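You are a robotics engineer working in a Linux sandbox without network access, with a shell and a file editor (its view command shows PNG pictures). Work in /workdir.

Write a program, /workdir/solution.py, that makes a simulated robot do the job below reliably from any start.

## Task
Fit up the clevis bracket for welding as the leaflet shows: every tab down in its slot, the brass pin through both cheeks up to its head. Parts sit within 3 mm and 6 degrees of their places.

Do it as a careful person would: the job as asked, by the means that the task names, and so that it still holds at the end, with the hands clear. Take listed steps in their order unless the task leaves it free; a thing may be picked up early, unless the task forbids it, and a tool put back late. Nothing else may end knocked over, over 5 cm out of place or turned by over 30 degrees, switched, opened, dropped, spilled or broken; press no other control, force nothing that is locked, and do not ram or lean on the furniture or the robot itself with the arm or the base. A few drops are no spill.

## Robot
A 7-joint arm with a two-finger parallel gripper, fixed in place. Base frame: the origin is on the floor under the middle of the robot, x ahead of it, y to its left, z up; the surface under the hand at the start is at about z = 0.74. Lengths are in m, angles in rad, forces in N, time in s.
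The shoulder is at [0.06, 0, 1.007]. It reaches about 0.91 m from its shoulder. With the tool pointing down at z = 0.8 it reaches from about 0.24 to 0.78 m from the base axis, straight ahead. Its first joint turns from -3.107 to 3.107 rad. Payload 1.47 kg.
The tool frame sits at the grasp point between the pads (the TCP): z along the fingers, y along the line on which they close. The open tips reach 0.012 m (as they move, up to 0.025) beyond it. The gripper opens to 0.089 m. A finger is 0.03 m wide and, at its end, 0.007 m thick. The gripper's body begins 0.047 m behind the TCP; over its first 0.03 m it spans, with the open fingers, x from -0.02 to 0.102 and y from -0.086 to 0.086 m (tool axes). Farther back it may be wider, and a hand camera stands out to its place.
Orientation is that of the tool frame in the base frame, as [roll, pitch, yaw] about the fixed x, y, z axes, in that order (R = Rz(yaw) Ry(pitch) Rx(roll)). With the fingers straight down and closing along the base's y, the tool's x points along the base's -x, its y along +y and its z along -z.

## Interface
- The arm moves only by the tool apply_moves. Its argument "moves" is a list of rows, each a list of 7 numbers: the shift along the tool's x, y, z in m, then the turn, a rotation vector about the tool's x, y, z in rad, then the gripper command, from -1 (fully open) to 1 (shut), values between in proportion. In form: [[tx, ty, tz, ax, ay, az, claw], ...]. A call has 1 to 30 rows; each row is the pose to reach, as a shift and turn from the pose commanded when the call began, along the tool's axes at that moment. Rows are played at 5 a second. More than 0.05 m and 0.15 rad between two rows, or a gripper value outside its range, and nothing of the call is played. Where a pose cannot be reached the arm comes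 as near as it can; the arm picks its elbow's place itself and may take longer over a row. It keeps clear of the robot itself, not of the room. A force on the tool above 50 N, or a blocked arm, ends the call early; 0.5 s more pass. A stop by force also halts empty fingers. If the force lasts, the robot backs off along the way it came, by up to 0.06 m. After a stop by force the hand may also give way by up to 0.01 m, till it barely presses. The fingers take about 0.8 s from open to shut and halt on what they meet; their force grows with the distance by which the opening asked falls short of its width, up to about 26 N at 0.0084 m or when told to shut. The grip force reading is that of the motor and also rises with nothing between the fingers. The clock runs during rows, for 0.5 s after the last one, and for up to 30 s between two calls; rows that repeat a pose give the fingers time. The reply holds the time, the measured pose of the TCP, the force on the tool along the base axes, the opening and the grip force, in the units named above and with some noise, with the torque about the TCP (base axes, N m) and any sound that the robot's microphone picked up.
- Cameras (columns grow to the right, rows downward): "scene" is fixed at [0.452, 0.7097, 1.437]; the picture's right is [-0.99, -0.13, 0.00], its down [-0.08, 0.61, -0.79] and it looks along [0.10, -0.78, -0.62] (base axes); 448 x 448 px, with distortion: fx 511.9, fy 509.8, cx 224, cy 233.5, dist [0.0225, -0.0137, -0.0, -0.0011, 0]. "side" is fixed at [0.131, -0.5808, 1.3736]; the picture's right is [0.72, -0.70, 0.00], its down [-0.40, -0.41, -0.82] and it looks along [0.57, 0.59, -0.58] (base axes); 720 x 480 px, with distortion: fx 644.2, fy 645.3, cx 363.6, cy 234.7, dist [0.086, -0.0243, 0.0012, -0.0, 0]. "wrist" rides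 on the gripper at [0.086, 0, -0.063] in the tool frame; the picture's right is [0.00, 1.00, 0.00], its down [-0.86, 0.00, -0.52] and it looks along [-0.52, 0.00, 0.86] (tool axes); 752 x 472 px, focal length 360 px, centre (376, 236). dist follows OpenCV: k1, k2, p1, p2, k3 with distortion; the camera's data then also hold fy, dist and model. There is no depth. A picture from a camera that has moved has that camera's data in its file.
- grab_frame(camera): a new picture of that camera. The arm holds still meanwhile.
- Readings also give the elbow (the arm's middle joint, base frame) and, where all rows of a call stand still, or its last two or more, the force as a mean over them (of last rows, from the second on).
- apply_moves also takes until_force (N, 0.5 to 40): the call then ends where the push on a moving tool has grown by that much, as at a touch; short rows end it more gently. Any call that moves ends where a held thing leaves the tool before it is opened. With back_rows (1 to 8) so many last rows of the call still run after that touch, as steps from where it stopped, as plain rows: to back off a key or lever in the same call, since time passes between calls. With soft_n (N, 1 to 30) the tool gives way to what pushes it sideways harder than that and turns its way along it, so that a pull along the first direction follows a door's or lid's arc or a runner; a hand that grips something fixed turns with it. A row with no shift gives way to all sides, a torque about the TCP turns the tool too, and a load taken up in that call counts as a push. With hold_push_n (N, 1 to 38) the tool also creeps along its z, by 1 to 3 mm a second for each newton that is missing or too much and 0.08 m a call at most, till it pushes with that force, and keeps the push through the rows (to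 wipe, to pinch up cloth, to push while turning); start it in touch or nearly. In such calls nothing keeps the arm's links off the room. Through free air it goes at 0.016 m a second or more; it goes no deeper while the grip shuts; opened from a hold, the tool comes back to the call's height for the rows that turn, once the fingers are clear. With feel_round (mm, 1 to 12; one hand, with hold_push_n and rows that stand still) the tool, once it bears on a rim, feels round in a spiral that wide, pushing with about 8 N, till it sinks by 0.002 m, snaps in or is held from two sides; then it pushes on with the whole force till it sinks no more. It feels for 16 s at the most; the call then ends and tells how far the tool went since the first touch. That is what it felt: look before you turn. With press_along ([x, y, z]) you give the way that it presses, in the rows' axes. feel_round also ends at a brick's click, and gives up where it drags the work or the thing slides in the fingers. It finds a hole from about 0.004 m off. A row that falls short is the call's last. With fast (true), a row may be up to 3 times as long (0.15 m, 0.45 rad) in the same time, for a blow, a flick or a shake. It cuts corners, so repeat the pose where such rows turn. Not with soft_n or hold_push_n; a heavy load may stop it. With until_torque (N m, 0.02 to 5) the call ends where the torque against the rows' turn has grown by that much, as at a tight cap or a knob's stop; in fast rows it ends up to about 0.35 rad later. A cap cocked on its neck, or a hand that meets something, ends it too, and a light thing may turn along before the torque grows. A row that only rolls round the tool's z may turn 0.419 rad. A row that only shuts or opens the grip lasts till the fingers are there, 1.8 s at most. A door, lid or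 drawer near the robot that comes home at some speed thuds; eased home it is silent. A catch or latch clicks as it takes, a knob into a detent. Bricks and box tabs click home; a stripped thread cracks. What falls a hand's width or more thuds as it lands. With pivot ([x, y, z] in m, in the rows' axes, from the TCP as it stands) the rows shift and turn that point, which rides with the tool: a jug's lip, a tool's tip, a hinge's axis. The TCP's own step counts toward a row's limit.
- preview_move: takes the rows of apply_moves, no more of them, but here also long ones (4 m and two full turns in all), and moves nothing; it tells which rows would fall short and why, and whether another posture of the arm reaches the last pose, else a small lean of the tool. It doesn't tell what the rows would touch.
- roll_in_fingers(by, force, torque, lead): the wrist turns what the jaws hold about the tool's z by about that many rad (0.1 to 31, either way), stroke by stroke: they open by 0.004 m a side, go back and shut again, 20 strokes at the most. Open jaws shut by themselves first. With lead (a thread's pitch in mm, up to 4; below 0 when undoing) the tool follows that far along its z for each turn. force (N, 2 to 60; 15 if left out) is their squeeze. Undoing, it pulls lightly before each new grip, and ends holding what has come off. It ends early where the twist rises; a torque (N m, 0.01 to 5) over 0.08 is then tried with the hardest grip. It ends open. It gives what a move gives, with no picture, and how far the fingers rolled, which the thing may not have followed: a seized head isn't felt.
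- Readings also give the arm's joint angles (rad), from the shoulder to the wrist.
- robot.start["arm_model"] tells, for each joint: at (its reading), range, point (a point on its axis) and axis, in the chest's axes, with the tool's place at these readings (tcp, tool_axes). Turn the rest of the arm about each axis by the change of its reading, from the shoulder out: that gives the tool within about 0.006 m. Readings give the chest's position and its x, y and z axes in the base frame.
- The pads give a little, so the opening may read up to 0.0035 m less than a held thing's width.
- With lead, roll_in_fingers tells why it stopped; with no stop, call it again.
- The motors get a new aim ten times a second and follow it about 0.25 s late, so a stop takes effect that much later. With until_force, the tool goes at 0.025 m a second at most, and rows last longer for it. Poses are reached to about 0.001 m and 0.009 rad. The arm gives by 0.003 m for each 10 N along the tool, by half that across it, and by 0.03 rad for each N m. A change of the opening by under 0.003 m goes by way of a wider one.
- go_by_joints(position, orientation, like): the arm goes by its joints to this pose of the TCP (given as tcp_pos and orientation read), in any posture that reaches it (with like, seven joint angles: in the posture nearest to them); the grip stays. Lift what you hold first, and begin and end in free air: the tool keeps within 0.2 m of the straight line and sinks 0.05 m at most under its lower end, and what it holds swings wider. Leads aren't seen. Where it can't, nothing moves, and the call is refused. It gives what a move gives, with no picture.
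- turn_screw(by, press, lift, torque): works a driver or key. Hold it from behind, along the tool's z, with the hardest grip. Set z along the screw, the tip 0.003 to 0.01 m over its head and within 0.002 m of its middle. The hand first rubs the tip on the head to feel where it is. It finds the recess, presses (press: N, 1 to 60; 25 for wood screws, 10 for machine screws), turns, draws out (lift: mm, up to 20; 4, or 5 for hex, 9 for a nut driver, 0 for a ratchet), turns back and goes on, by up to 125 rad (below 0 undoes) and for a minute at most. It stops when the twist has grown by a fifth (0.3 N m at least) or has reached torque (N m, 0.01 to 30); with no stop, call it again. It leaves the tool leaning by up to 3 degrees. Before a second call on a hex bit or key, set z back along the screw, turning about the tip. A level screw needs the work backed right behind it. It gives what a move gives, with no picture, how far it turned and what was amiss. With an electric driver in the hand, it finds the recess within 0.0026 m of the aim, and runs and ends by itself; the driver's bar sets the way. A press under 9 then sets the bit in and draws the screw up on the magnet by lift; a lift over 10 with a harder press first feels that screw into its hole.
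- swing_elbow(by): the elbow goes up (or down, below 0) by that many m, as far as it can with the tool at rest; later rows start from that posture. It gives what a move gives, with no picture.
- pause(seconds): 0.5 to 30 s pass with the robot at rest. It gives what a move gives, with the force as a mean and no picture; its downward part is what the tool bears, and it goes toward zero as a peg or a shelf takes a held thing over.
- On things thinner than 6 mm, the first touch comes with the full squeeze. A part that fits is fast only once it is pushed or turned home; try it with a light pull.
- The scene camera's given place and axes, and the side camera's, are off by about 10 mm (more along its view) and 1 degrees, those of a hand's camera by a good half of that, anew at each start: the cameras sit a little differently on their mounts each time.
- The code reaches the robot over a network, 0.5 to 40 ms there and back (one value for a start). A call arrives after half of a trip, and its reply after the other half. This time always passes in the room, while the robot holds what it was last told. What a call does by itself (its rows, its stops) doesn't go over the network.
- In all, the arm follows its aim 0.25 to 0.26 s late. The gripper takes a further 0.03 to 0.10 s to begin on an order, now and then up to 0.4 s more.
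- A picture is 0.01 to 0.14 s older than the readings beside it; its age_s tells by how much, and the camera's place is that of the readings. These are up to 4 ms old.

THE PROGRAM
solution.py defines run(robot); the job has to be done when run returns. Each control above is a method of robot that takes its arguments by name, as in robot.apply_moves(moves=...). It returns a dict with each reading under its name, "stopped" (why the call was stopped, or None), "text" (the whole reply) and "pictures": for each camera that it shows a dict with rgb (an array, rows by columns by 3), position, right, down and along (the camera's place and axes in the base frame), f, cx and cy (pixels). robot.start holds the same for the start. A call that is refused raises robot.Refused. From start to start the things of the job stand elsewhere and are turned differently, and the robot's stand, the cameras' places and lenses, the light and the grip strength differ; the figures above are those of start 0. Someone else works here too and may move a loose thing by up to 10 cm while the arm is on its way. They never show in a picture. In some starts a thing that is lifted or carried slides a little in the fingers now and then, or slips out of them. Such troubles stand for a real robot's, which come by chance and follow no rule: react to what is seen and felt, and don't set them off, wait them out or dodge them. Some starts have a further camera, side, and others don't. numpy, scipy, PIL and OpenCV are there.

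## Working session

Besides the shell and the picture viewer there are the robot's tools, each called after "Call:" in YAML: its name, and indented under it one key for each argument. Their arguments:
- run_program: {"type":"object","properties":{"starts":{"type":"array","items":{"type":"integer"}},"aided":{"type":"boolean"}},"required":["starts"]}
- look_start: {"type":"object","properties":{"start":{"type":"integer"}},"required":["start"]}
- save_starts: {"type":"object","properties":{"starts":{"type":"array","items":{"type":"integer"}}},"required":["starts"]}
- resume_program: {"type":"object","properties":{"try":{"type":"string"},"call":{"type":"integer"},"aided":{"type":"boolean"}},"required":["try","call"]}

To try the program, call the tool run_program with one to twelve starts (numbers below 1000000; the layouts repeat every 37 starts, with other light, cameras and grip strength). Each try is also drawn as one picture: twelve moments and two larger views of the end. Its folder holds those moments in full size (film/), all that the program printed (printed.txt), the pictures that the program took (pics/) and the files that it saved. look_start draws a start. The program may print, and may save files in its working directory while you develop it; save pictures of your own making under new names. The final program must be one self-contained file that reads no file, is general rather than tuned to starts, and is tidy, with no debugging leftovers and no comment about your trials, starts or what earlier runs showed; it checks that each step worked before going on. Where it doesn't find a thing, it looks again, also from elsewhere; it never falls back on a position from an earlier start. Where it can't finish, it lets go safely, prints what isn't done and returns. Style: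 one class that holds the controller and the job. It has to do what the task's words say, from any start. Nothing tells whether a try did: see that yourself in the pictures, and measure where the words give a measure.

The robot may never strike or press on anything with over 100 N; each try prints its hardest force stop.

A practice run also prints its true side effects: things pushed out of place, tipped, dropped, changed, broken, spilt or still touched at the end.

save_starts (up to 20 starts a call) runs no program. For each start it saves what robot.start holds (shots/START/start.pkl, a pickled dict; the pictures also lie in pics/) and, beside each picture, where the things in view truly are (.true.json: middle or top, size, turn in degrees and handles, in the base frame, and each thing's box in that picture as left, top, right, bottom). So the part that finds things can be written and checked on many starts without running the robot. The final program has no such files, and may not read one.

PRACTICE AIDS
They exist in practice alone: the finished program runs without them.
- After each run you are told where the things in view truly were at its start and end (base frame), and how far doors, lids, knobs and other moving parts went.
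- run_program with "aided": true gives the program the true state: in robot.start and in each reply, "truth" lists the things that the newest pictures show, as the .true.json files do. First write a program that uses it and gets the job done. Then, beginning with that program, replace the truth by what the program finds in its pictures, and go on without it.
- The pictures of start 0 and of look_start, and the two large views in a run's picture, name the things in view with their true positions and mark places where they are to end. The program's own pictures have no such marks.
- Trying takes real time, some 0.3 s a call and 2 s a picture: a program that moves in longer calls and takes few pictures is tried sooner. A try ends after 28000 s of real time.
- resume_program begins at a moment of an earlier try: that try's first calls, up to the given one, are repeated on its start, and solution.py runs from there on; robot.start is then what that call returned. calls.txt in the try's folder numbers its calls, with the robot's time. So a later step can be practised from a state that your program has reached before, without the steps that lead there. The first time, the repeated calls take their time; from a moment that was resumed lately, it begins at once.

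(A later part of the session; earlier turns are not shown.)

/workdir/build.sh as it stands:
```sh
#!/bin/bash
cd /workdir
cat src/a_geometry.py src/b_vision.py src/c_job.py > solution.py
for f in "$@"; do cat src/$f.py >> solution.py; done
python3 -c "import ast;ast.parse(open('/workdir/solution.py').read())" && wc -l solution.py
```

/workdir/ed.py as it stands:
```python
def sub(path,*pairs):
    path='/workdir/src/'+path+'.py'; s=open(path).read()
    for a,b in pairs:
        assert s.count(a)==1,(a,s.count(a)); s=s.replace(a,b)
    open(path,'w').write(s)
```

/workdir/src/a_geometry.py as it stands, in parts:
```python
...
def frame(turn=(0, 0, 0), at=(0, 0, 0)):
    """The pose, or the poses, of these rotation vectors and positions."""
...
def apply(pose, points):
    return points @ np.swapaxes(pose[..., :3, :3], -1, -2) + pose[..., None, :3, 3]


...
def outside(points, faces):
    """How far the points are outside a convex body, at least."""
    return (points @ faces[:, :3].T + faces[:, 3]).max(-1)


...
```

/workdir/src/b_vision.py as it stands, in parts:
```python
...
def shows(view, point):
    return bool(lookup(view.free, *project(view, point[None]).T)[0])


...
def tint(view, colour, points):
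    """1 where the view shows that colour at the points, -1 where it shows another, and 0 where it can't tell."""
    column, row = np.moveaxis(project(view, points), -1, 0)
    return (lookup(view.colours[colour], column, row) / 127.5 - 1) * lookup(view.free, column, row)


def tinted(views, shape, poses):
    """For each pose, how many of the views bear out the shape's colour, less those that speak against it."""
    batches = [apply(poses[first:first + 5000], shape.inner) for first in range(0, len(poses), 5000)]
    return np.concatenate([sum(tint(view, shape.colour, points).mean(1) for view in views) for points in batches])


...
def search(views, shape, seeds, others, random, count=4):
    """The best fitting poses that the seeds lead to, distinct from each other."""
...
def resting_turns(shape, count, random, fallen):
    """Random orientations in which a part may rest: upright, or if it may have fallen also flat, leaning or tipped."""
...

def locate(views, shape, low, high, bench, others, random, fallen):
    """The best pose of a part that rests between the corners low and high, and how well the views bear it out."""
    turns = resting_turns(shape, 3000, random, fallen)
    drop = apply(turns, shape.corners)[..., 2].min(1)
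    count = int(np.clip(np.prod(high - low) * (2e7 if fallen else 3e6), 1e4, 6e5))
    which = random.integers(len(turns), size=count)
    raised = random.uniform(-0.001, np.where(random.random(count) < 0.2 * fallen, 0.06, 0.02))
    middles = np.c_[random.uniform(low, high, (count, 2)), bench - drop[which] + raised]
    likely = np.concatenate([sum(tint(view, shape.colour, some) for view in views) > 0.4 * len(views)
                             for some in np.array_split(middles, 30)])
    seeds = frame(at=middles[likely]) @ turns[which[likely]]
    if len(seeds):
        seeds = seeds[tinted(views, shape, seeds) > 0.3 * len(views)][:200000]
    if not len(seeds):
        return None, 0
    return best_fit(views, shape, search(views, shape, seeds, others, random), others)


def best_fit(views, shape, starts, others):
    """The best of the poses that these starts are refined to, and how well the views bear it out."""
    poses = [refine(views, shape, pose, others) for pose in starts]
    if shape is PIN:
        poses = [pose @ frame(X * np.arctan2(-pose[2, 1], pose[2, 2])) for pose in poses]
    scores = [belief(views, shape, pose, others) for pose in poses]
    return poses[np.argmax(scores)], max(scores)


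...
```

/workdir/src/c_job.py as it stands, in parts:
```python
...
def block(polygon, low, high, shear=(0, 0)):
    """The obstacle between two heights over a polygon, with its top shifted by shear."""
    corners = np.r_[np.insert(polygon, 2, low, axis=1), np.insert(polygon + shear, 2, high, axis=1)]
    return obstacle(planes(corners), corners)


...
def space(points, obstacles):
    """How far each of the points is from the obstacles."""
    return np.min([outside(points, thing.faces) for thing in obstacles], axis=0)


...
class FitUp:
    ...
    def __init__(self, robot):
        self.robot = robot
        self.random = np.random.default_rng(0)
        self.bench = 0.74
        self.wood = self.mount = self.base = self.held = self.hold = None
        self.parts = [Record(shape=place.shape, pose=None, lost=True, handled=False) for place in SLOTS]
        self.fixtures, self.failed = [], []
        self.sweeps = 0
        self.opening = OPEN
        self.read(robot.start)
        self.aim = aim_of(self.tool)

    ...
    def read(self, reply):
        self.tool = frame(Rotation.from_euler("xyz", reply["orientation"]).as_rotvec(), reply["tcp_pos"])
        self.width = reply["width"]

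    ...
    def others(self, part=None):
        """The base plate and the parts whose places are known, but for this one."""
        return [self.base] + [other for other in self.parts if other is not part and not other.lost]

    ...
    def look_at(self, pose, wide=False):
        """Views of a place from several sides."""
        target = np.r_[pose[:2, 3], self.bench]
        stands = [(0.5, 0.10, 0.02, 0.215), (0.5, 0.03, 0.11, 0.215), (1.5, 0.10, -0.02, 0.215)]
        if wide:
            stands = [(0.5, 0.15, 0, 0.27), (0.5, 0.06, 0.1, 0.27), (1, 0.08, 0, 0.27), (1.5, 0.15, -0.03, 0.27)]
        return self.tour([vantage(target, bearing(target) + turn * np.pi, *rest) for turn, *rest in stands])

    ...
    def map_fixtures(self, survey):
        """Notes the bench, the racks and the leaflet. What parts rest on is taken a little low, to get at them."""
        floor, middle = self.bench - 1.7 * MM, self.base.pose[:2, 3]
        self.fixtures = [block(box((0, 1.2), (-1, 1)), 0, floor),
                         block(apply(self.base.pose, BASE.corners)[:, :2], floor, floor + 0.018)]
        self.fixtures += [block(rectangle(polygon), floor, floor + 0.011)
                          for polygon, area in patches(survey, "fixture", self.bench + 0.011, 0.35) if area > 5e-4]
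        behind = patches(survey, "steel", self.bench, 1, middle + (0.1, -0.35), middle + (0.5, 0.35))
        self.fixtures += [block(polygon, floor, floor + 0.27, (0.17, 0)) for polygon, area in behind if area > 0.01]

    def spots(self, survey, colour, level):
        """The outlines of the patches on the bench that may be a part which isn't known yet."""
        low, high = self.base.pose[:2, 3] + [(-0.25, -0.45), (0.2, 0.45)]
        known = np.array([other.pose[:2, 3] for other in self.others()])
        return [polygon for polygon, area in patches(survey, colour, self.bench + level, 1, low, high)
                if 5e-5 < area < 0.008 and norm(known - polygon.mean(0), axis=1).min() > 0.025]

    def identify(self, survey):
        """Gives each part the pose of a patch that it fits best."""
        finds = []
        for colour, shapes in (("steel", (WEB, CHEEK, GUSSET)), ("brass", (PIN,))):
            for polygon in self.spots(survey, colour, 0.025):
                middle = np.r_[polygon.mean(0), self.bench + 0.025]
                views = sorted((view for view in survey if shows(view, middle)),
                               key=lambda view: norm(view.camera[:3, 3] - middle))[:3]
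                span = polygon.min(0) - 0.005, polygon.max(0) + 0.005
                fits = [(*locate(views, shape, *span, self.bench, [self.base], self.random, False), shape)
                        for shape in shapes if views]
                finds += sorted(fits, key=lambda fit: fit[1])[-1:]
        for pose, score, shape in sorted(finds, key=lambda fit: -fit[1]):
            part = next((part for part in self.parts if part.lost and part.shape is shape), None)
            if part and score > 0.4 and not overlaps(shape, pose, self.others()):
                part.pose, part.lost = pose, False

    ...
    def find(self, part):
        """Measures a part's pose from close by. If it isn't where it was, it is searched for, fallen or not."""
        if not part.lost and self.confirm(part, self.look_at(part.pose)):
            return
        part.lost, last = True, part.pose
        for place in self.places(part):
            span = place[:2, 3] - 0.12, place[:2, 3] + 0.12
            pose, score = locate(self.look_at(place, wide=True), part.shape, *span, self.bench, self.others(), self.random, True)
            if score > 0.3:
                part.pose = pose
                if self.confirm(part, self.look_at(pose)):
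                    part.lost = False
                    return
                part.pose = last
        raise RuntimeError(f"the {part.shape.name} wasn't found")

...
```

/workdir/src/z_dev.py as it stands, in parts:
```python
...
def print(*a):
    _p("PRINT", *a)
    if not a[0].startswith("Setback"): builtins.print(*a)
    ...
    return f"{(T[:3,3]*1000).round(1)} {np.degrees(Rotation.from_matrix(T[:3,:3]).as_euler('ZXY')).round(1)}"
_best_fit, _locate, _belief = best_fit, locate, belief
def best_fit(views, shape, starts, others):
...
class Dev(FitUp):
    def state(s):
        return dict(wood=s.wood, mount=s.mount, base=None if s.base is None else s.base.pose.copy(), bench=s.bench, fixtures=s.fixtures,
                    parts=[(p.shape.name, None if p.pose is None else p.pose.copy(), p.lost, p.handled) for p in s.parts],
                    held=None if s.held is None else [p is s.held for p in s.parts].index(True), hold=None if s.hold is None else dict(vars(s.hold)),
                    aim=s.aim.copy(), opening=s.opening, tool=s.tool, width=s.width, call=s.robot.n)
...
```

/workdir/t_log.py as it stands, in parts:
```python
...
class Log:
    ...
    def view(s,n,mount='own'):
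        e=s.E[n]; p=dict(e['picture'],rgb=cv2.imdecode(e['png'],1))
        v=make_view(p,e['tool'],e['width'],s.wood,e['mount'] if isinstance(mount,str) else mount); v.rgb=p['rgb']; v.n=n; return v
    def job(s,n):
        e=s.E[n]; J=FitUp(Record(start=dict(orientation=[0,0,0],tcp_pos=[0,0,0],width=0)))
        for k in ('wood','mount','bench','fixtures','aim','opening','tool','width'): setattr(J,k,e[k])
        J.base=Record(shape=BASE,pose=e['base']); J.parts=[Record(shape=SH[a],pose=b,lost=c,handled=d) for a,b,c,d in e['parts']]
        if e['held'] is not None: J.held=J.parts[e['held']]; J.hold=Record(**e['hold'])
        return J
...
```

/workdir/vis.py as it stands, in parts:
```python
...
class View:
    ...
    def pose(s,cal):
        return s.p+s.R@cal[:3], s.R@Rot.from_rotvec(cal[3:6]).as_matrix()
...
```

View /workdir/v/a.png

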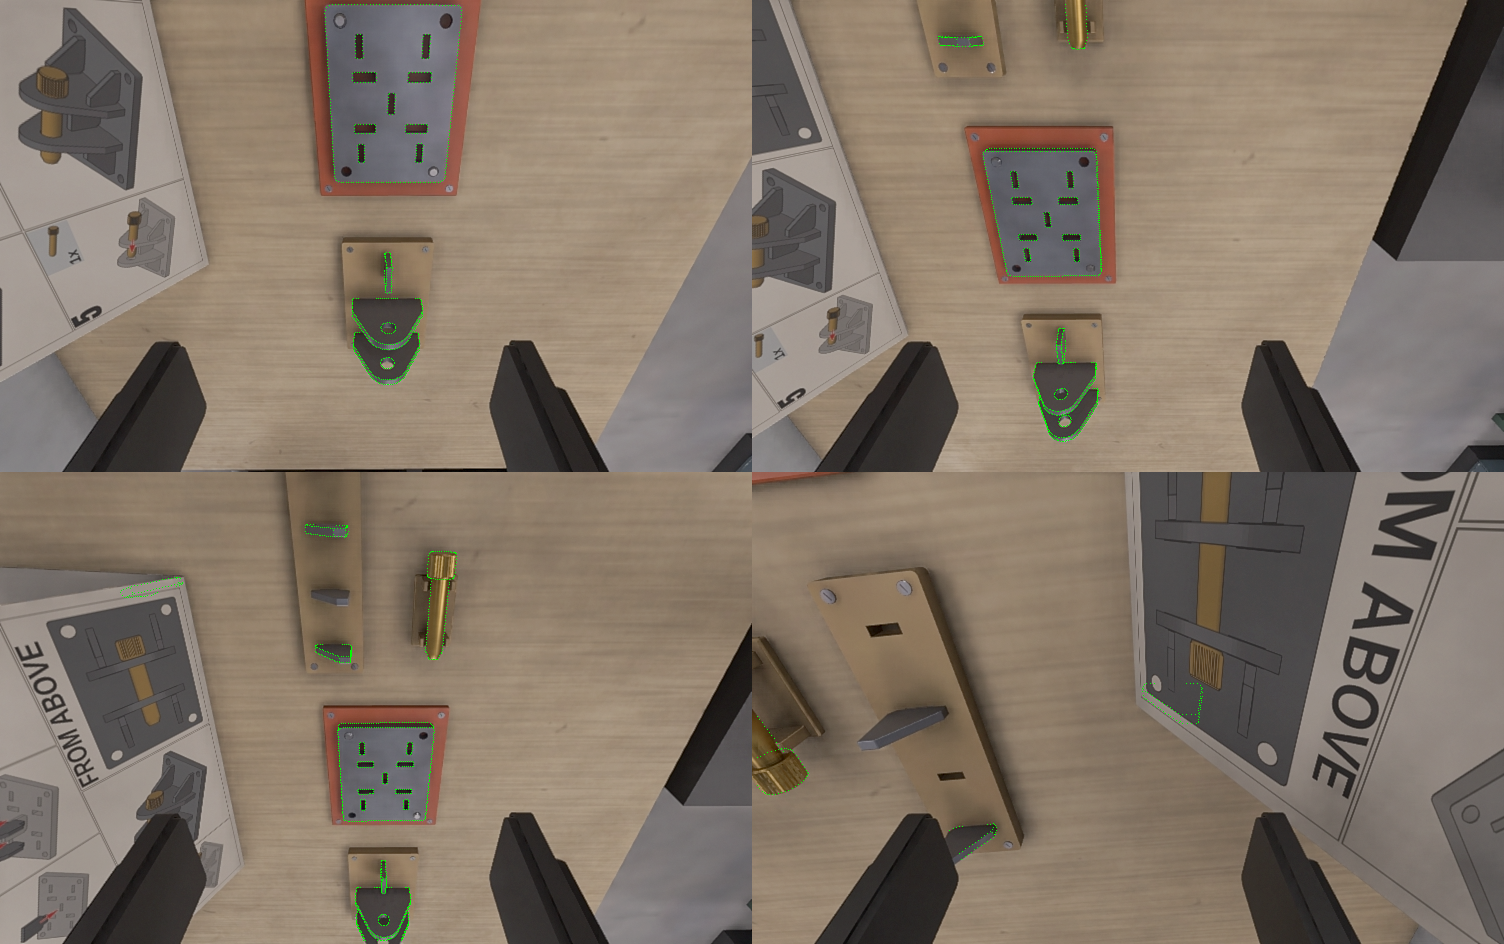

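```bash
cd /workdir; cat > t35.py <<'E'
from t_log import *
import glob
for d in sorted(glob.glob('runs/0[12]*/log.pkl')):
    run=d.split('/')[1]
    if run<'015': continue
    L=Log(run); J=L.job(17); b=J.base.pose[:3,3]
    tall=[f for f in J.fixtures if f.high[2]>J.bench+.1]
    t=[x for e in L.E.values() for x in e['truth'] if 'leaflet' in x['name']]
    out=[]
    for f in tall:
        low=f.points[f.points[:,2]<J.bench][:,:2]-b[:2]; out.append((low.min(0).round(3),low.max(0).round(3)))
    s=''
    if t:
        t=t[0]; s=f"{(np.array(t['centre'])-b).round(3)} {t['yaw']} {t.get('size')}"
        a=np.radians(t['yaw']); along=np.array([np.cos(a),np.sin(a),0]); back=np.cross(Z,along); 
        P=[np.r_[t['centre'][:2],J.bench+.02]+along*k*.2-back*0.06 for k in (-1,0,1)]
        s+=' '+str(space(np.array(P),tall).round(3)) if tall else ''
    print(run,out,s)
    if run=='020_start16': print(space(np.array([[778.5,-82,765],[786,-78,762],[790,-73,760],[780.7,175.4,782]])/1000,tall))
E
python3 t35.py
```

```text
015_start0 [(array([ 0.099, -0.329]), array([0.501, 0.326]))] [ 0.261 -0.099  0.115] -109.0 [0.42, 0.193, 0.265] [-0.02  -0.021 -0.008]
015_start17 [(array([ 0.149, -0.256]), array([0.499, 0.349]))] [ 0.249 -0.043  0.116] -92.0 [0.42, 0.193, 0.265] [-0.016 -0.017 -0.01 ]
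016_start1 [(array([ 0.226, -0.189]), array([0.499, 0.349]))] [0.336 0.027 0.115] -86.0 [0.42, 0.193, 0.265] [-0.017 -0.019 -0.012]
016_start2 [(array([ 0.161, -0.261]), array([0.499, 0.336]))] [ 0.26  -0.046  0.116] -92.0 [0.42, 0.193, 0.265] [-0.018 -0.019 -0.013]
016_start39 [(array([ 0.159, -0.259]), array([0.501, 0.349]))] [ 0.259 -0.046  0.116] -92.0 [0.42, 0.193, 0.265] [-0.018 -0.018 -0.012]
016_start4 [(array([ 0.136, -0.146]), array([0.499, 0.349]))] [0.277 0.08  0.116] -103.0 [0.42, 0.193, 0.265] [-0.018 -0.02  -0.008]
017_start0 [(array([ 0.099, -0.329]), array([0.499, 0.331]))] [ 0.261 -0.099  0.115] -109.0 [0.42, 0.193, 0.265] [-0.02  -0.022 -0.008]
017_start12 [(array([ 0.189, -0.174]), array([0.499, 0.349]))] [0.285 0.04  0.116] -90.0 [0.42, 0.193, 0.265] [-0.016 -0.018 -0.011]
017_start3 [(array([ 0.129, -0.321]), array([0.499, 0.349]))] [ 0.247 -0.1    0.116] -83.0 [0.42, 0.193, 0.265] [-0.017 -0.019 -0.015]
017_start7 [(array([ 0.114, -0.251]), array([0.499, 0.289]))] [ 0.236 -0.029  0.116] -98.0 [0.42, 0.193, 0.265] [-0.02 -0.02 -0.01]
019_start0 [(array([ 0.099, -0.329]), array([0.499, 0.324]))] [ 0.261 -0.099  0.115] -109.0 [0.42, 0.193, 0.265] [-0.02  -0.022 -0.007]
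019_start7 [(array([ 0.114, -0.251]), array([0.501, 0.289]))] [ 0.236 -0.029  0.116] -98.0 [0.42, 0.193, 0.265] [-0.02 -0.02 -0.01]
020_start16 [(array([ 0.194, -0.246]), array([0.499, 0.349]))] [ 0.297 -0.032  0.116] -93.0 [0.42, 0.193, 0.265] [-0.019 -0.019 -0.011]
[ 0.00628884 -0.00165635 -0.0061069   0.02225869]
020_start18 [(array([ 0.159, -0.181]), array([0.499, 0.349]))] [0.256 0.03  0.116] -89.0 [0.42, 0.193, 0.265] [-0.017 -0.018 -0.01 ]
020_start19 [(array([ 0.099, -0.264]), array([0.499, 0.349]))] [ 0.247 -0.004  0.116] -106.0 [0.42, 0.193, 0.265] [-0.018 -0.02  -0.007]
020_start2 [(array([ 0.159, -0.261]), array([0.499, 0.339]))] [ 0.26  -0.046  0.116] -92.0 [0.42, 0.193, 0.265] [-0.018 -0.019 -0.013]
020_start25 [(array([ 0.149, -0.321]), array([0.499, 0.229]))] [ 0.275 -0.098  0.116] -99.0 [0.42, 0.193, 0.265] [-0.017 -0.019 -0.01 ]
020_start9 [(array([ 0.154, -0.294]), array([0.501, 0.349]))] [ 0.281 -0.071  0.116] -79.0 [0.42, 0.193, 0.265] [-0.014 -0.017 -0.013]
```

```bash
cd /workdir; cat > t36.py <<'E'
import re,glob
for f in sorted(glob.glob('runs/0[12]*/dbg.txt')):
    if f<'runs/016': continue
    t=open(f).read(); out=[]
    for blk in re.split(r'\n(?=FIND)',t)[1:]:
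        head=blk.split('   found rel')[0]; fits=re.findall(r'fit (\w+) (\S+)',head)
        if 'lost=True' in blk.split('\n')[0] or len(fits)>1:
            m=re.search(r'found rel.*\n.*est-true \[(.*?)\]',blk)
            e=max(abs(float(x)) for x in m[1].split()) if m else -1
            out.append(blk.split()[1][0]+':'+'/'.join(b[1:] for a,b in fits)+(f'(e{e:.0f})' if not 0<=e<3 else ''))
    if out: print(f[5:-8],' '.join(out))
E
python3 t36.py
```

```text
016_start1 g:.85/.90
016_start2 g:.91/.87 g:.85/.86 g:.87/.92
016_start4 g:.85/.91
017_start0 w:.70/.73 c:.76/.77
017_start12 w:.89/.96 c:.81/.90 c:.87/.91 g:.66/.73
017_start3 w:.75/.86 c:.75/.86 g:.75/.83 g:.66/.67 g:.76/.81 g:.64/.75
017_start7 w:.74/.77 c:.84/.91 c:.90/.86 g:.90/.90 g:.78/.80
018_start0 c:.80/.87 c:.75/.79 c:.74/.80 c:.78/.85 c:.81(e-1)
018_start12 w:.83/.82 w:.93/.94 c:.90/.87 c:.89/.89 g:.75/.82
018_start3 w:.90/.88 c:.77/.81 c:.80/.84 c:.88/.88 g:.44(e-1)
018_start7 w:.75/.73 c:.88/.89 c:.79/.86 c:.84/.85
019_start0 w:.71/.75 c:.39/.71 c:.77/.82 c:.79/.82 g:.38/.42/.71/.59 g:.72/.77 g:.64/.81 g:.73/.77 g:.63/.63 g:.75/.78 p:.63/.75 p:.63/.72 p:.69/.78 p:.69/.74
019_start7 w:.93/.91 c:.88/.73 c:.76/.84 c:.86/.86 c:.85/.87
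```

```bash
cd /workdir; python3 - <<'E'
from ed import sub
s=open('src/b_vision.py').read()
a=s.index("def locate("); b=s.index("def best_fit")
s=s[:a]+s[b:]
open('src/b_vision.py','w').write(s)
sub('c_job',('''    def identify(self, survey):
''','''    def locate(self, views, shape, low, high, fallen):
        """The best pose of a part between the corners low and high but off the leaflet, and how well it shows."""
        turns = resting_turns(shape, 3000, self.random, fallen)
        drop = apply(turns, shape.corners)[..., 2].min(1)
        count = int(np.clip(np.prod(high - low) * (2e7 if fallen else 3e6), 1e4, 6e5))
        which = self.random.integers(len(turns), size=count)
        raised = self.random.uniform(-0.001, np.where(self.random.random(count) < 0.2 * fallen, 0.06, 0.02))
        middles = np.c_[self.random.uniform(low, high, (count, 2)), self.bench - drop[which] + raised]
        likely = np.concatenate([(sum(tint(view, shape.colour, some) for view in views) > 0.4 * len(views))
                                 & (space(some, self.leaflet) > 0.02) for some in np.array_split(middles, 30)])
        seeds = frame(at=middles[likely]) @ turns[which[likely]]
        if len(seeds):
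            seeds = seeds[tinted(views, shape, seeds) > 0.3 * len(views)][:200000]
        if not len(seeds):
            return None, 0
        return best_fit(views, shape, search(views, shape, seeds, self.others(), self.random), self.others())

    def identify(self, survey):
'''),
('''                fits = [(*locate(views, shape, *span, self.bench, [self.base], self.random, False), shape)
                        for shape in shapes if views]
''','''                fits = [(*self.locate(views, shape, *span, fallen=False), shape) for shape in shapes if views]
'''),
('''            pose, score = locate(self.look_at(place, wide=True), part.shape, *span, self.bench, self.others(), self.random, True)
''','''            pose, score = self.locate(self.look_at(place, wide=True), part.shape, *span, fallen=True)
'''),
('''        self.fixtures += [block(polygon, floor, floor + 0.27, (0.17, 0)) for polygon, area in behind if area > 0.01]
''','''        self.leaflet = [block(polygon, floor, floor + 0.27, (0.17, 0)) for polygon, area in behind if area > 0.01]
        self.fixtures += self.leaflet
'''),
("        self.fixtures, self.failed = [], []\n","        self.fixtures, self.leaflet, self.failed = [], [], []\n"),
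("    return np.min([outside(points, thing.faces) for thing in obstacles], axis=0)","    return np.min([outside(points, thing.faces) for thing in obstacles], axis=0, initial=1)"),
('''                if 5e-5 < area < 0.008 and norm(known - polygon.mean(0), axis=1).min() > 0.025]''',
'''                if 5e-5 < area < 0.008 and norm(known - polygon.mean(0), axis=1).min() > 0.025
                and space(np.r_[polygon.mean(0), self.bench], self.leaflet) > 0.02]'''))
sub('z_dev',("_best_fit, _locate, _belief = best_fit, locate, belief","_best_fit, _belief = best_fit, belief"),("fixtures=s.fixtures,","fixtures=s.fixtures, leaflet=s.leaflet,"))
s=open('t_log.py').read()
s=s.replace("        J.base=Record","        J.leaflet=[f for f in J.fixtures if f.high[2]>J.bench+.1]\n        J.base=Record")
open('t_log.py','w').write(s)
E
cat > t37.py <<'E'
from t_log import *
for run in sys.argv[1:]:
    L=Log(run); J=L.job(17); V=[L.view(n,J.mount) for n in range(1,9)]
    for p in J.parts: p.lost=True
    t=time.time(); J.identify(V)
    print(run,round(time.time()-t),[None if p.lost else ((p.pose-J.base.pose)[:2,3]*1000).round().astype(int).tolist() for p in J.parts])
E
python3 t37.py 020_start16 020_start19 019_start0; grep -B3 -A3 "feel_round" runs/020_start9/dbg.txt | cut -c1-200 | head -40
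```

```text
020_start16 15 [[0, 179], [0, 293], [0, 235], [51, -331], [51, -169], [51, -277], [51, -223], [-45, -222]]
020_start19 17 [[0, 180], [0, 293], [0, 235], [51, -277], [51, -331], [51, -169], [51, -223], [-45, -221]]
019_start0 16 [[0, 179], [0, 293], [0, 235], [51, -169], [51, -223], [51, -277], [51, -331], [-45, -221]]
  c154 t317 n3 [ 0.704  0.048  0.802  4.712  0.    -0.   ] e[-0.5  1.  -0.6] w[-0.  0. -5.] F[0.1, 0.3, -0.9] q[-0.1  0.1  1.  -1.5] 0.006 until_force=8 
  c155 t318 n2 [ 0.704  0.048  0.803  4.712  0.    -0.   ] e[-0.6  1.  -0.2] w[-0.  0. -3.] F[-1.0, 1.2, -0.5] q[-0.1  0.1  1.  -1.5] 0.006 
  c156 t320 n2 [ 0.704  0.048  0.784  4.712  0.    -0.   ] e[ 0.4  0.5 13.2] w[ 2. -8. -3.] F[1.3, 1.0, -0.1] q[-0.1  0.1  1.  -1.5] 0.006 until_force=10 in row 2: the force on the tool changed by as 
  c157 t326 n4 [ 0.705  0.048  0.797  4.712  0.    -0.   ] e[-2.2  1.6 -9.2] w[ 2. -8. -5.] F[0.3, 1.1, 0.1] q[-0.1  0.1  0.9 -1.5] 0.006 hold_push_n=12 feel_round=4 in row 4: it sank and bears again,
   INSERT True foot [-1.1  1.4 -0.5]
  c158 t327 n3 [ 0.703  0.05   0.788  4.712  0.    -0.   ] e[0. 0. 0.] w[ 2. -8. -5.] F[0.2, 0.6, 0.0] q[-0.1  0.1  0.9 -1.5] 0.0157 
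  c159 t330 n5 [ 0.702  0.05   0.833  4.712  0.    -0.   ] e[ 0.  -0.4 -0.8] w[ 2. -8. -5.] F[-0.2, 0.6, 1.3] q[-0.1  0.1  1.  -1.5] 0.0157 until_force=10 
--
  c190 t389 n3 [ 0.648  0.045  0.804  4.712  0.001 -0.   ] e[0.  0.5 0.5] w[-1. -0.  1.] F[0.5, 0.2, -1.0] q[ 0.6 -0.4  0.9 -1.2] 0.0062 until_force=8 
  c191 t390 n2 [ 0.648  0.045  0.804  4.712  0.001 -0.   ] e[-0.2  0.4  0.1] w[1. 1. 1.] F[-1.4, 1.6, 0.3] q[ 0.6 -0.4  0.9 -1.2] 0.0062 
  c192 t391 n2 [ 0.648  0.045  0.785  4.712  0.001 -0.   ] e[-0.6  1.1 12.8] w[ 1.  2. -1.] F[0.1, 1.9, 1.3] q[ 0.6 -0.4  0.9 -1.2] 0.0062 until_force=10 in row 2: the force on the tool changed by as 
  c193 t395 n4 [ 0.648  0.046  0.798  4.712  0.001 -0.   ] e[-0.3  0.8 -8.1] w[-1. -0. -3.] F[-0.7, 2.0, -0.1] q[ 0.5 -0.4  0.9 -1.2] 0.0062 hold_push_n=12 feel_round=4 in row 4: it sank and bears aga
   INSERT True foot [-0.9  1.5 -0.7]
  c194 t397 n3 [ 0.647  0.047  0.79   4.712  0.001 -0.   ] e[0. 0. 0.] w[-1. -1. -1.] F[0.0, -0.2, 0.3] q[ 0.5 -0.4  0.9 -1.2] 0.016 
  c195 t399 n5 [ 0.647  0.047  0.835  4.712  0.001 -0.   ] e[0.1 0.6 0.6] w[-1.  0. -3.] F[0.1, -0.2, 0.0] q[ 0.6 -0.4  1.  -1.2] 0.016 until_force=10 
--
  c226 t458 n3 [ 0.704 -0.048  0.806  1.57  -0.119  0.   ] e[ 0.2 -0.6 -0.6] w[-3.  1.  2.] F[0.4, -0.1, -0.9] q[-0.  -0.1  1.   1.6] 0.006 until_force=8 
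  c227 t459 n2 [ 0.704 -0.047  0.807  1.57  -0.119  0.   ] e[ 0.1 -0.5  0.1] w[-3. -2.  2.] F[0.7, -2.3, -0.8] q[-0.  -0.1  1.   1.6] 0.006 
  c228 t460 n2 [ 0.704 -0.047  0.788  1.57  -0.119  0.   ] e[ 0.7 -0.9 12.8] w[-3.  1.  2.] F[0.1, -1.0, 0.2] q[-0.  -0.1  1.   1.6] 0.006 until_force=10 in row 2: the force on the tool changed by as 
  c229 t464 n4 [ 0.705 -0.048  0.8    1.57  -0.119  0.   ] e[-2.2 -0.8 -8.8] w[ -1. -11.  -4.] F[0.4, -0.7, 0.3] q[-0.  -0.1  0.9  1.6] 0.006 hold_push_n=12 feel_round=4 in row 4: it sank and bears ag
   INSERT True foot [-1.2 -1.2 -0.5]
  c230 t466 n3 [ 0.702 -0.049  0.792  1.57  -0.119  0.   ] e[0. 0. 0.] w[ -1. -11.  -4.] F[0.6, 0.8, 0.3] q[-0.  -0.1  0.9  1.6] 0.016 
  c231 t468 n5 [ 0.702 -0.049  0.836  1.57  -0.119  0.   ] e[ 0.3 -0.2 -0.8] w[ -1. -12.  -3.] F[-0.2, -0.4, 0.4] q[-0.  -0.1  1.   1.6] 0.016 until_force=10 
--
  c299 t600 n2 [ 0.648 -0.047  0.803  1.57   0.001 -0.   ] e[-0.  -0.8 -0.2] w[-3.  0.  0.] F[-0.2, -1.1, -0.3] q[-0.4  0.3  0.9  1.3] 0.006 
  c300 t601 n2 [ 0.648 -0.047  0.803  1.57   0.001 -0.   ] e[-0.2 -1.3 -0.1] w[-3.  0.  0.] F[-0.6, -1.0, -1.5] q[-0.4  0.3  0.9  1.3] 0.006 
  c301 t602 n2 [ 0.648 -0.047  0.784  1.57   0.001 -0.   ] e[ 0.1 -1.3 13.5] w[-3. -2.  0.] F[0.9, -1.9, 0.8] q[-0.4  0.3  0.9  1.3] 0.006 until_force=10 in row 2: the force on the tool changed by as 
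  c302 t605 n4 [ 0.648 -0.048  0.797  1.57   0.001 -0.   ] e[-1.6 -0.9 -9. ] w[ 1. -4.  9.] F[-0.8, -1.1, 1.7] q[-0.4  0.3  0.8  1.3] 0.006 hold_push_n=12 feel_round=4 in row 4: it sank and bears agai
   INSERT True foot [-1.3 -1.3 -0.2]
  c303 t606 n3 [ 0.647 -0.049  0.788  1.57   0.001 -0.   ] e[0. 0. 0.] w[ 1. -4.  9.] F[0.7, -0.5, 1.1] q[-0.4  0.3  0.8  1.3] 0.0159 
  c304 t609 n5 [ 0.646 -0.049  0.833  1.57   0.001 -0.   ] e[ 0.5 -0.4  0.1] w[-1. -4.  9.] F[0.0, -0.6, 0.2] q[-0.4  0.3  0.9  1.3] 0.0159 until_force=10 
```

```bash
cd /workdir; ./build.sh z_dev; rm -rf runs/00* runs/01[0134]_* runs/018_*
```

```text
1283 solution.py
```

Call:
run_program:
  starts: [16,5,6,13,10,11,14,15]
  aided: true

```text
start 16: the program ran to its end; ended at 623 s after 324 calls; force stops 0; side effects: none; picture: runs/021_start16/film.png
truly, at the start (base frame, m): cheek plate middle [0.575, 0.443, 0.785], turned -90.0 degrees; cheek plate middle [0.575, 0.385, 0.785], turned -90.0 degrees; web plate middle [0.575, 0.329, 0.763], turned -90.0 degrees; gusset middle [0.629, -0.019, 0.765], turned 0.0 degrees; gusset middle [0.629, -0.073, 0.765], turned 0.0 degrees; gusset middle [0.629, -0.127, 0.765], turned 0.0 degrees; gusset middle [0.629, -0.181, 0.765], turned 0.0 degrees; alignment pin middle [0.53, -0.062, 0.766], turned -91.0 degrees; slotted base plate middle [0.575, 0.15, 0.753], turned -90.0 degrees
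truly, at the end (base frame, m): cheek plate middle [0.575, 0.172, 0.791], turned -90.0 degrees; cheek plate middle [0.575, 0.128, 0.791], turned -90.0 degrees; web plate middle [0.575, 0.15, 0.769], turned -90.0 degrees; gusset middle [0.603, 0.195, 0.771], turned 90.0 degrees; gusset middle [0.547, 0.195, 0.771], turned 90.0 degrees; gusset middle [0.603, 0.106, 0.771], turned -90.0 degrees; gusset middle [0.547, 0.106, 0.771], turned -89.0 degrees; alignment pin middle [0.575, 0.152, 0.807], turned -4.0 degrees; slotted base plate middle [0.575, 0.15, 0.753], turned -90.0 degrees; leaflet middle [0.872, 0.119, 0.873], turned -93.0 degrees
The bracket is fitted up.

start 5: the program ran to its end; ended at 649 s after 330 calls; force stops 0; side effects: none; picture: runs/021_start5/film.png
truly, at the start (base frame, m): cheek plate middle [0.675, 0.343, 0.785], turned -90.0 degrees; cheek plate middle [0.675, 0.285, 0.785], turned -90.0 degrees; web plate middle [0.675, 0.229, 0.763], turned -90.0 degrees; gusset middle [0.729, -0.119, 0.765], turned 0.0 degrees; gusset middle [0.729, -0.173, 0.765], turned 0.0 degrees; gusset middle [0.729, -0.227, 0.765], turned 0.0 degrees; gusset middle [0.729, -0.281, 0.765], turned 0.0 degrees; alignment pin middle [0.63, -0.162, 0.766], turned -91.0 degrees; slotted base plate middle [0.675, 0.05, 0.753], turned -90.0 degrees
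truly, at the end (base frame, m): cheek plate middle [0.675, 0.071, 0.791], turned -90.0 degrees; cheek plate middle [0.675, 0.027, 0.791], turned -90.0 degrees; web plate middle [0.675, 0.049, 0.769], turned -90.0 degrees; gusset middle [0.703, 0.094, 0.771], turned 90.0 degrees; gusset middle [0.646, 0.094, 0.771], turned 90.0 degrees; gusset middle [0.703, 0.005, 0.771], turned -90.0 degrees; gusset middle [0.646, 0.004, 0.771], turned -90.0 degrees; alignment pin middle [0.675, 0.051, 0.807], turned -179.0 degrees; slotted base plate middle [0.675, 0.049, 0.753], turned -90.0 degrees
The bracket is fitted up.

start 6: the program ran to its end; ended at 684 s after 347 calls; force stops 0; side effects: none; picture: runs/021_start6/film.png
truly, at the start (base frame, m): cheek plate middle [0.625, 0.393, 0.785], turned -90.0 degrees; cheek plate middle [0.625, 0.335, 0.785], turned -90.0 degrees; web plate middle [0.625, 0.279, 0.763], turned -90.0 degrees; gusset middle [0.679, -0.069, 0.765], turned 0.0 degrees; gusset middle [0.679, -0.123, 0.765], turned 0.0 degrees; gusset middle [0.679, -0.177, 0.765], turned 0.0 degrees; gusset middle [0.679, -0.231, 0.765], turned 0.0 degrees; alignment pin middle [0.58, -0.112, 0.766], turned -91.0 degrees
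truly, at the end (base frame, m): cheek plate middle [0.625, 0.122, 0.791], turned -90.0 degrees; cheek plate middle [0.625, 0.078, 0.791], turned -90.0 degrees; web plate middle [0.625, 0.1, 0.769], turned -90.0 degrees; gusset middle [0.653, 0.145, 0.771], turned 90.0 degrees; gusset middle [0.597, 0.145, 0.771], turned 90.0 degrees; gusset middle [0.653, 0.056, 0.771], turned -90.0 degrees; gusset middle [0.597, 0.056, 0.771], turned -90.0 degrees; alignment pin middle [0.625, 0.102, 0.807], turned 0.0 degrees; slotted base plate middle [0.625, 0.1, 0.753], turned -90.0 degrees
The bracket is fitted up.

start 13: the program ran to its end; ended at 844 s after 445 calls; force stops 0; side effects: none; picture: runs/021_start13/film.png
truly, at the start (base frame, m): cheek plate middle [0.675, 0.393, 0.785], turned -90.0 degrees; cheek plate middle [0.675, 0.335, 0.785], turned -90.0 degrees; web plate middle [0.675, 0.279, 0.763], turned -90.0 degrees; gusset middle [0.729, -0.069, 0.765], turned 0.0 degrees; gusset middle [0.729, -0.123, 0.765], turned 0.0 degrees; gusset middle [0.729, -0.177, 0.765], turned 0.0 degrees; gusset middle [0.729, -0.231, 0.765], turned 0.0 degrees; alignment pin middle [0.63, -0.112, 0.766], turned -91.0 degrees
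truly, at the end (base frame, m): cheek plate middle [0.675, 0.122, 0.791], turned -90.0 degrees; cheek plate middle [0.675, 0.078, 0.791], turned -90.0 degrees; web plate middle [0.675, 0.1, 0.769], turned -90.0 degrees; gusset middle [0.703, 0.145, 0.771], turned 90.0 degrees; gusset middle [0.647, 0.145, 0.771], turned 90.0 degrees; gusset middle [0.703, 0.055, 0.771], turned -90.0 degrees; gusset middle [0.647, 0.055, 0.771], turned -90.0 degrees; alignment pin middle [0.675, 0.102, 0.807], turned -161.0 degrees; slotted base plate middle [0.675, 0.1, 0.753], turned -90.0 degrees
solution.py:1163: UserWarning: Gimbal lock detected. Setting third angle to zero since it is not possible to uniquely determine all angles.
  self.find(part)
solution.py:1137: UserWarning: Gimbal lock detected. Setting third angle to zero since it is not possible to uniquely determine all angles.
  self.find(part)
The bracket is fitted up.

start 10: the program ran to its end; ended at 637 s after 332 calls; force stops 0; side effects: none; picture: runs/021_start10/film.png
truly, at the start (base frame, m): cheek plate middle [0.625, 0.443, 0.785], turned -90.0 degrees; cheek plate middle [0.625, 0.385, 0.785], turned -90.0 degrees; web plate middle [0.625, 0.329, 0.763], turned -90.0 degrees; gusset middle [0.679, -0.019, 0.765], turned 0.0 degrees; gusset middle [0.679, -0.073, 0.765], turned 0.0 degrees; gusset middle [0.679, -0.127, 0.765], turned 0.0 degrees; gusset middle [0.679, -0.181, 0.765], turned 0.0 degrees; alignment pin middle [0.58, -0.062, 0.766], turned -91.0 degrees
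truly, at the end (base frame, m): cheek plate middle [0.625, 0.172, 0.791], turned -90.0 degrees; cheek plate middle [0.625, 0.128, 0.791], turned -90.0 degrees; web plate middle [0.625, 0.15, 0.769], turned -90.0 degrees; gusset middle [0.653, 0.195, 0.771], turned 90.0 degrees; gusset middle [0.597, 0.195, 0.771], turned 90.0 degrees; gusset middle [0.653, 0.105, 0.771], turned -90.0 degrees; gusset middle [0.597, 0.106, 0.771], turned -90.0 degrees; alignment pin middle [0.625, 0.152, 0.807], turned 180.0 degrees; slotted base plate middle [0.625, 0.15, 0.753], turned -90.0 degrees
The bracket is fitted up.

start 11: the program ran to its end; ended at 661 s after 342 calls; force stops 0; side effects: none; picture: runs/021_start11/film.png
truly, at the start (base frame, m): cheek plate middle [0.575, 0.293, 0.785], turned -90.0 degrees; cheek plate middle [0.575, 0.235, 0.785], turned -90.0 degrees; web plate middle [0.575, 0.179, 0.763], turned -90.0 degrees; gusset middle [0.629, -0.169, 0.765], turned 0.0 degrees; gusset middle [0.629, -0.223, 0.765], turned 0.0 degrees; gusset middle [0.629, -0.277, 0.765], turned 0.0 degrees; gusset middle [0.629, -0.331, 0.765], turned 0.0 degrees; alignment pin middle [0.53, -0.212, 0.766], turned -91.0 degrees; slotted base plate middle [0.575, 0.0, 0.753], turned -90.0 degrees
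truly, at the end (base frame, m): cheek plate middle [0.575, 0.022, 0.791], turned -90.0 degrees; cheek plate middle [0.575, -0.022, 0.791], turned -90.0 degrees; web plate middle [0.575, 0.0, 0.769], turned -90.0 degrees; gusset middle [0.603, 0.045, 0.771], turned 90.0 degrees; gusset middle [0.547, 0.045, 0.771], turned 90.0 degrees; gusset middle [0.603, -0.044, 0.771], turned -90.0 degrees; gusset middle [0.547, -0.045, 0.771], turned -90.0 degrees; alignment pin middle [0.575, 0.0, 0.807], turned -66.0 degrees; slotted base plate middle [0.575, 0.0, 0.753], turned -90.0 degrees; leaflet middle [0.81, -0.012, 0.873], turned -76.0 degrees
The bracket is fitted up.

start 14: the program ran to its end; ended at 629 s after 327 calls; force stops 0; side effects: none; picture: runs/021_start14/film.png
truly, at the start (base frame, m): cheek plate middle [0.575, 0.343, 0.785], turned -90.0 degrees; cheek plate middle [0.575, 0.285, 0.785], turned -90.0 degrees; web plate middle [0.575, 0.229, 0.763], turned -90.0 degrees; gusset middle [0.629, -0.119, 0.765], turned 0.0 degrees; gusset middle [0.629, -0.173, 0.765], turned 0.0 degrees; gusset middle [0.629, -0.227, 0.765], turned 0.0 degrees; gusset middle [0.629, -0.281, 0.765], turned 0.0 degrees; alignment pin middle [0.53, -0.162, 0.766], turned -91.0 degrees; slotted base plate middle [0.575, 0.05, 0.753], turned -90.0 degrees
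truly, at the end (base frame, m): cheek plate middle [0.575, 0.072, 0.791], turned -90.0 degrees; cheek plate middle [0.575, 0.028, 0.791], turned -90.0 degrees; web plate middle [0.575, 0.05, 0.769], turned -90.0 degrees; gusset middle [0.603, 0.095, 0.771], turned 90.0 degrees; gusset middle [0.547, 0.095, 0.771], turned 90.0 degrees; gusset middle [0.603, 0.005, 0.771], turned -90.0 degrees; gusset middle [0.547, 0.005, 0.771], turned -90.0 degrees; alignment pin middle [0.575, 0.052, 0.807], turned -178.0 degrees; slotted base plate middle [0.575, 0.05, 0.753], turned -90.0 degrees; leaflet middle [0.871, 0.112, 0.873], turned -99.0 degrees
The bracket is fitted up.

start 15: the program ran to its end; ended at 762 s after 401 calls; force stops 0; side effects: none; picture: runs/021_start15/film.png
truly, at the start (base frame, m): cheek plate middle [0.625, 0.393, 0.785], turned -90.0 degrees; cheek plate middle [0.625, 0.335, 0.785], turned -90.0 degrees; web plate middle [0.625, 0.279, 0.763], turned -90.0 degrees; gusset middle [0.679, -0.069, 0.765], turned 0.0 degrees; gusset middle [0.679, -0.123, 0.765], turned 0.0 degrees; gusset middle [0.679, -0.177, 0.765], turned 0.0 degrees; gusset middle [0.679, -0.231, 0.765], turned 0.0 degrees; alignment pin middle [0.58, -0.112, 0.766], turned -91.0 degrees; slotted base plate middle [0.625, 0.1, 0.753], turned -90.0 degrees
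truly, at the end (base frame, m): cheek plate middle [0.625, 0.122, 0.791], turned -90.0 degrees; cheek plate middle [0.625, 0.078, 0.791], turned -90.0 degrees; web plate middle [0.625, 0.1, 0.769], turned -90.0 degrees; gusset middle [0.653, 0.145, 0.771], turned 90.0 degrees; gusset middle [0.597, 0.145, 0.771], turned 90.0 degrees; gusset middle [0.653, 0.055, 0.771], turned -90.0 degrees; gusset middle [0.597, 0.056, 0.771], turned -90.0 degrees; alignment pin middle [0.625, 0.102, 0.807], turned -2.0 degrees; slotted base plate middle [0.625, 0.1, 0.753], turned -90.0 degrees; leaflet middle [0.844, 0.196, 0.873], turned -78.0 degrees
The bracket is fitted up.
```

```bash
cd /workdir; python3 summ.py 021; grep -A12 "PLAN pin" runs/021_start11/dbg.txt | tail -24 | cut -c1-200;  tail -30 runs/021_start11/dbg.txt | grep -E "pin|truth"
```

```text
021_start10 I I I I I I I I <The bracket is fitted up.> END 637.2 cpu 77.17672 | min presence [(0.7, 'gusset'), (0.74, 'web')] min fit [(0.14, 'cheek'), (0.32, 'web')] pin rel ['[-0.  -7.8 49.2]']
021_start11 I feel I I feel I SLID pic 52 [ 0.4 -0.7 -13.2] [-0. -0. -0.] feel I I feel I I <The bracket is fitted up.> END 660.7 cpu 76.31287 | min presence [(0.59, 'web'), (0.61, 'gusset')] min fit [(0.18, 'cheek'), (0.32, 'web')] pin rel ['[ 0.5 -9.5 49.2]']
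021_start13 SLID pic 20 [ 0.  -0.6 -18.4] [ 0.1 -0.  0. ] <Setback: the web slipped out of the fingers.> FIND web lost=True c57 [stage w w0.035 c25] [stage w w0.035 c25] <Setback: the web slipped out of the fingers.> FIND web lost=True c93 [stage w w0.035 c10] [stage w w0.035 c10] I I I I I I I SLID pic 100 [-0.2 -0.4 -2.1] [-0. -0. -0.] I I <The bracket is fitted up.> END 844.2 cpu 103.5326 | min presence [(0.55, 'gusset'), (0.6, 'web')] min fit [(0.12, 'cheek'), (0.28, 'web')] pin rel ['[-0.1 -8.1 49.4]']
021_start14 I I I I I I I I <The bracket is fitted up.> END 629.4 cpu 76.24055 | min presence [(0.67, 'web'), (0.73, 'gusset')] min fit [(0.15, 'cheek'), (0.31, 'web')] pin rel ['[-0.  -7.6 49.3]']
021_start15 I I feel I I <Setback: the gusset slipped out of the fingers.> FIND gusset lost=True c191 SLID pic 63 [-0.7 0.7 -4. ] [ 0.1 0. -0. ] I <Setback: the gusset slipped out of the fingers.> FIND gusset lost=True c266 I I I <The bracket is fitted up.> END 761.6 cpu 95.81784 | min presence [(0.64, 'gusset'), (0.68, 'gusset')] min fit [(0.15, 'cheek'), (0.29, 'web')] pin rel ['[-0.1 -8.  49.4]']
021_start16 I I I I I feel I feel I I <The bracket is fitted up.> END 622.8 cpu 77.02546 | min presence [(0.67, 'web'), (0.74, 'gusset')] min fit [(0.2, 'cheek'), (0.33, 'web')] pin rel ['[ 0.  -7.8 49.4]']
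021_start5 I I I feel I I I feel I I <The bracket is fitted up.> END 649.1 cpu 75.80581 | min presence [(0.6, 'web'), (0.71, 'gusset')] min fit [(0.11, 'cheek'), (0.25, 'web')] pin rel ['[-0.2 -8.5 49.2]']
021_start6 I SLID pic 28 [-0.6 -0.2 -2.9] [-0. 0. 0.] feel I I feel I I feel I feel I feel INSERT-FAIL [  0.2 -94.8  -0.8] SLID pic 81 [-1.1 -0.3 -5.2] [0.1 0. 9. ] I <The bracket is fitted up.> END 684.0 cpu 79.31891 | min presence [(0.53, 'web'), (0.6, 'gusset')] min fit [(0.16, 'cheek'), (0.28, 'web')] pin rel ['[ 0.2 -7.9 49.1]']
PLAN pin pick [ 0.531 -0.258  0.778  4.712 -0.006  0.   ] put [ 0.576 -0.044  0.819  4.712  0.    -0.   ] width 0.024 cost 0.00 0 room 4.2 3.0 cpu 0.1
  c305 t598 n3 [ 0.519 -0.201  0.892  4.272  0.     0.   ] e[-1.   0.1  0.1] w[-0.  4.  1.] F[0.3, -0.1, 0.5] q[-0.2  0.   0.9 -1.6] 0.04 
  c306 t600 n8 [ 0.531 -0.258  0.823  4.712 -0.006  0.   ] e[ 1.1 -0.9 -0.9] w[ 1. -0.  1.] F[0.1, 1.1, -0.1] q[-0.2  0.1  0.8 -2.2] 0.04 
   presence pin 0.81 [79]
  c308 t601 n2 [ 0.53  -0.257  0.823  4.712 -0.006  0.   ] e[ 0.3  0.2 -0.2] w[-1. -1.  1.] F[-0.7, 0.5, 0.4] q[-0.2  0.1  0.8 -2.1] 0.04 
  c309 t602 n2 [ 0.53  -0.258  0.823  4.712 -0.006  0.   ] e[ 0.7 -0.7  0.3] w[-1. -1. -1.] F[-1.0, 0.6, -0.3] q[-0.2  0.1  0.8 -2.2] 0.04 
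  c310 t603 n2 [ 0.53  -0.257  0.822  4.712 -0.006  0.   ] e[-0.1 -0.9 -0.1] w[-1. -1.  1.] F[0.1, -1.1, 0.4] q[-0.2  0.1  0.8 -2.2] 0.04 
  c311 t605 n5 [ 0.53  -0.257  0.777  4.712 -0.006  0.   ] e[-0.6 -0.6 -0.3] w[ 1. -1.  1.] F[0.7, 0.9, 0.1] q[-0.2  0.1  0.7 -2.2] 0.04 until_force=10 
  c312 t607 n3 [ 0.53  -0.257  0.777  4.712 -0.006  0.   ] e[-0.3 -0.6 -0.1] w[ 1. -1.  1.] F[0.4, 0.2, -0.4] q[-0.2  0.1  0.7 -2.2] 0.0236 
  c313 t608 n3 [ 0.53  -0.257  0.797  4.712 -0.006  0.   ] e[ 0.9 -0.1  0.5] w[-3. -1.  1.] F[-0.4, -1.3, -1.7] q[-0.2  0.1  0.7 -2.2] 0.0236 until_force=20 
   PICKED [-0.   0.   0.3] [-0.  0.  0.]
PLAN pin pick [ 0.531 -0.258  0.798  4.713 -0.009 -0.001] put [ 0.576 -0.044  0.819  4.712  0.001  0.   ] width 0.024 cost 0.00 0 room 8.2 2.9 cpu 0.0
  c314 t612 n15 [ 0.436 -0.137  0.819  4.712  0.001  0.   ] e[0.2 0.8 0.2] w[-2. -2.  0.] F[0.4, 0.0, -2.6] q[-0.2  0.   0.6 -1.9] 0.0236 
   SLID False pic 80 [0. 0. 0.] [-0.  0. -0.]
      truth [0.436, -0.09, 0.808] -30.0 90 est-true [-0.1 -0.  -0.4]
  c316 t616 n15 [ 0.576 -0.137  0.819  4.712  0.001  0.   ] e[-1.8 -0.2 -0.4] w[-2. -2.  0.] F[0.4, -0.1, -1.8] q[-0.1  0.1  0.8 -1.9] 0.0236 
  c317 t617 n2 [ 0.576 -0.125  0.819  4.712  0.001  0.   ] e[-0.7 -0.1 -0.3] w[-2. -2.  0.] F[-0.2, 0.3, -2.0] q[-0.1  0.1  0.8 -1.8] 0.0236 until_force=8 
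  c318 t618 n2 [ 0.576 -0.125  0.819  4.712  0.001  0.   ] e[-1.2 -0.6 -0.6] w[-2. -2.  0.] F[-0.2, -0.5, -1.7] q[-0.1  0.1  0.8 -1.9] 0.0236 
  c319 t619 n2 [ 0.577 -0.125  0.82   4.712  0.001  0.   ] e[-0.5 -1.5 -0.7] w[-2. -2.  0.] F[0.6, -0.9, -1.5] q[-0.1  0.1  0.8 -1.9] 0.0236 
  c320 t620 n2 [ 0.576 -0.124  0.82   4.712  0.001  0.   ] e[-0.9 -0.9 -0.5] w[-2. -2.  0.] F[-0.5, 0.5, -2.8] q[-0.1  0.1  0.8 -1.8] 0.0236 
  c321 t623 n9 [ 0.576 -0.042  0.82   4.712  0.001  0.   ] e[-0.5 -0.4 -0.5] w[-6. -2.  1.] F[-2.1, -3.8, -2.0] q[-0.1  0.   0.7 -1.7] 0.0236 until_force=15 
   INSERT True foot [ 0.1  2.4 -0.2]
  c322 t625 n3 [ 0.576 -0.042  0.82   4.712  0.001  0.   ] e[ 0.4  1.1 -0.5] w[ 3. -4.  1.] F[0.3, -0.6, 1.2] q[-0.1  0.   0.7 -1.7] 0.0339 
  c323 t627 n5 [ 0.576 -0.042  0.865  4.712  0.001  0.   ] e[-1.   1.5 -0.5] w[ 3. -4.  1.] F[-0.2, 0.1, 0.1] q[-0.1  0.   0.9 -1.7] 0.0339 until_force=10 
FIND pin lost=False c323
      fit pin 0.77 [576.1  -9.3 807.1] [90.   0.  -0.5] from first 4.0mm views [81, 82, 83]
      truth [0.575, 0.0, 0.807] -66.0 90 est-true [1.1 0.7 0.2]
   presence pin 0.74 [84, 85, 86]
```

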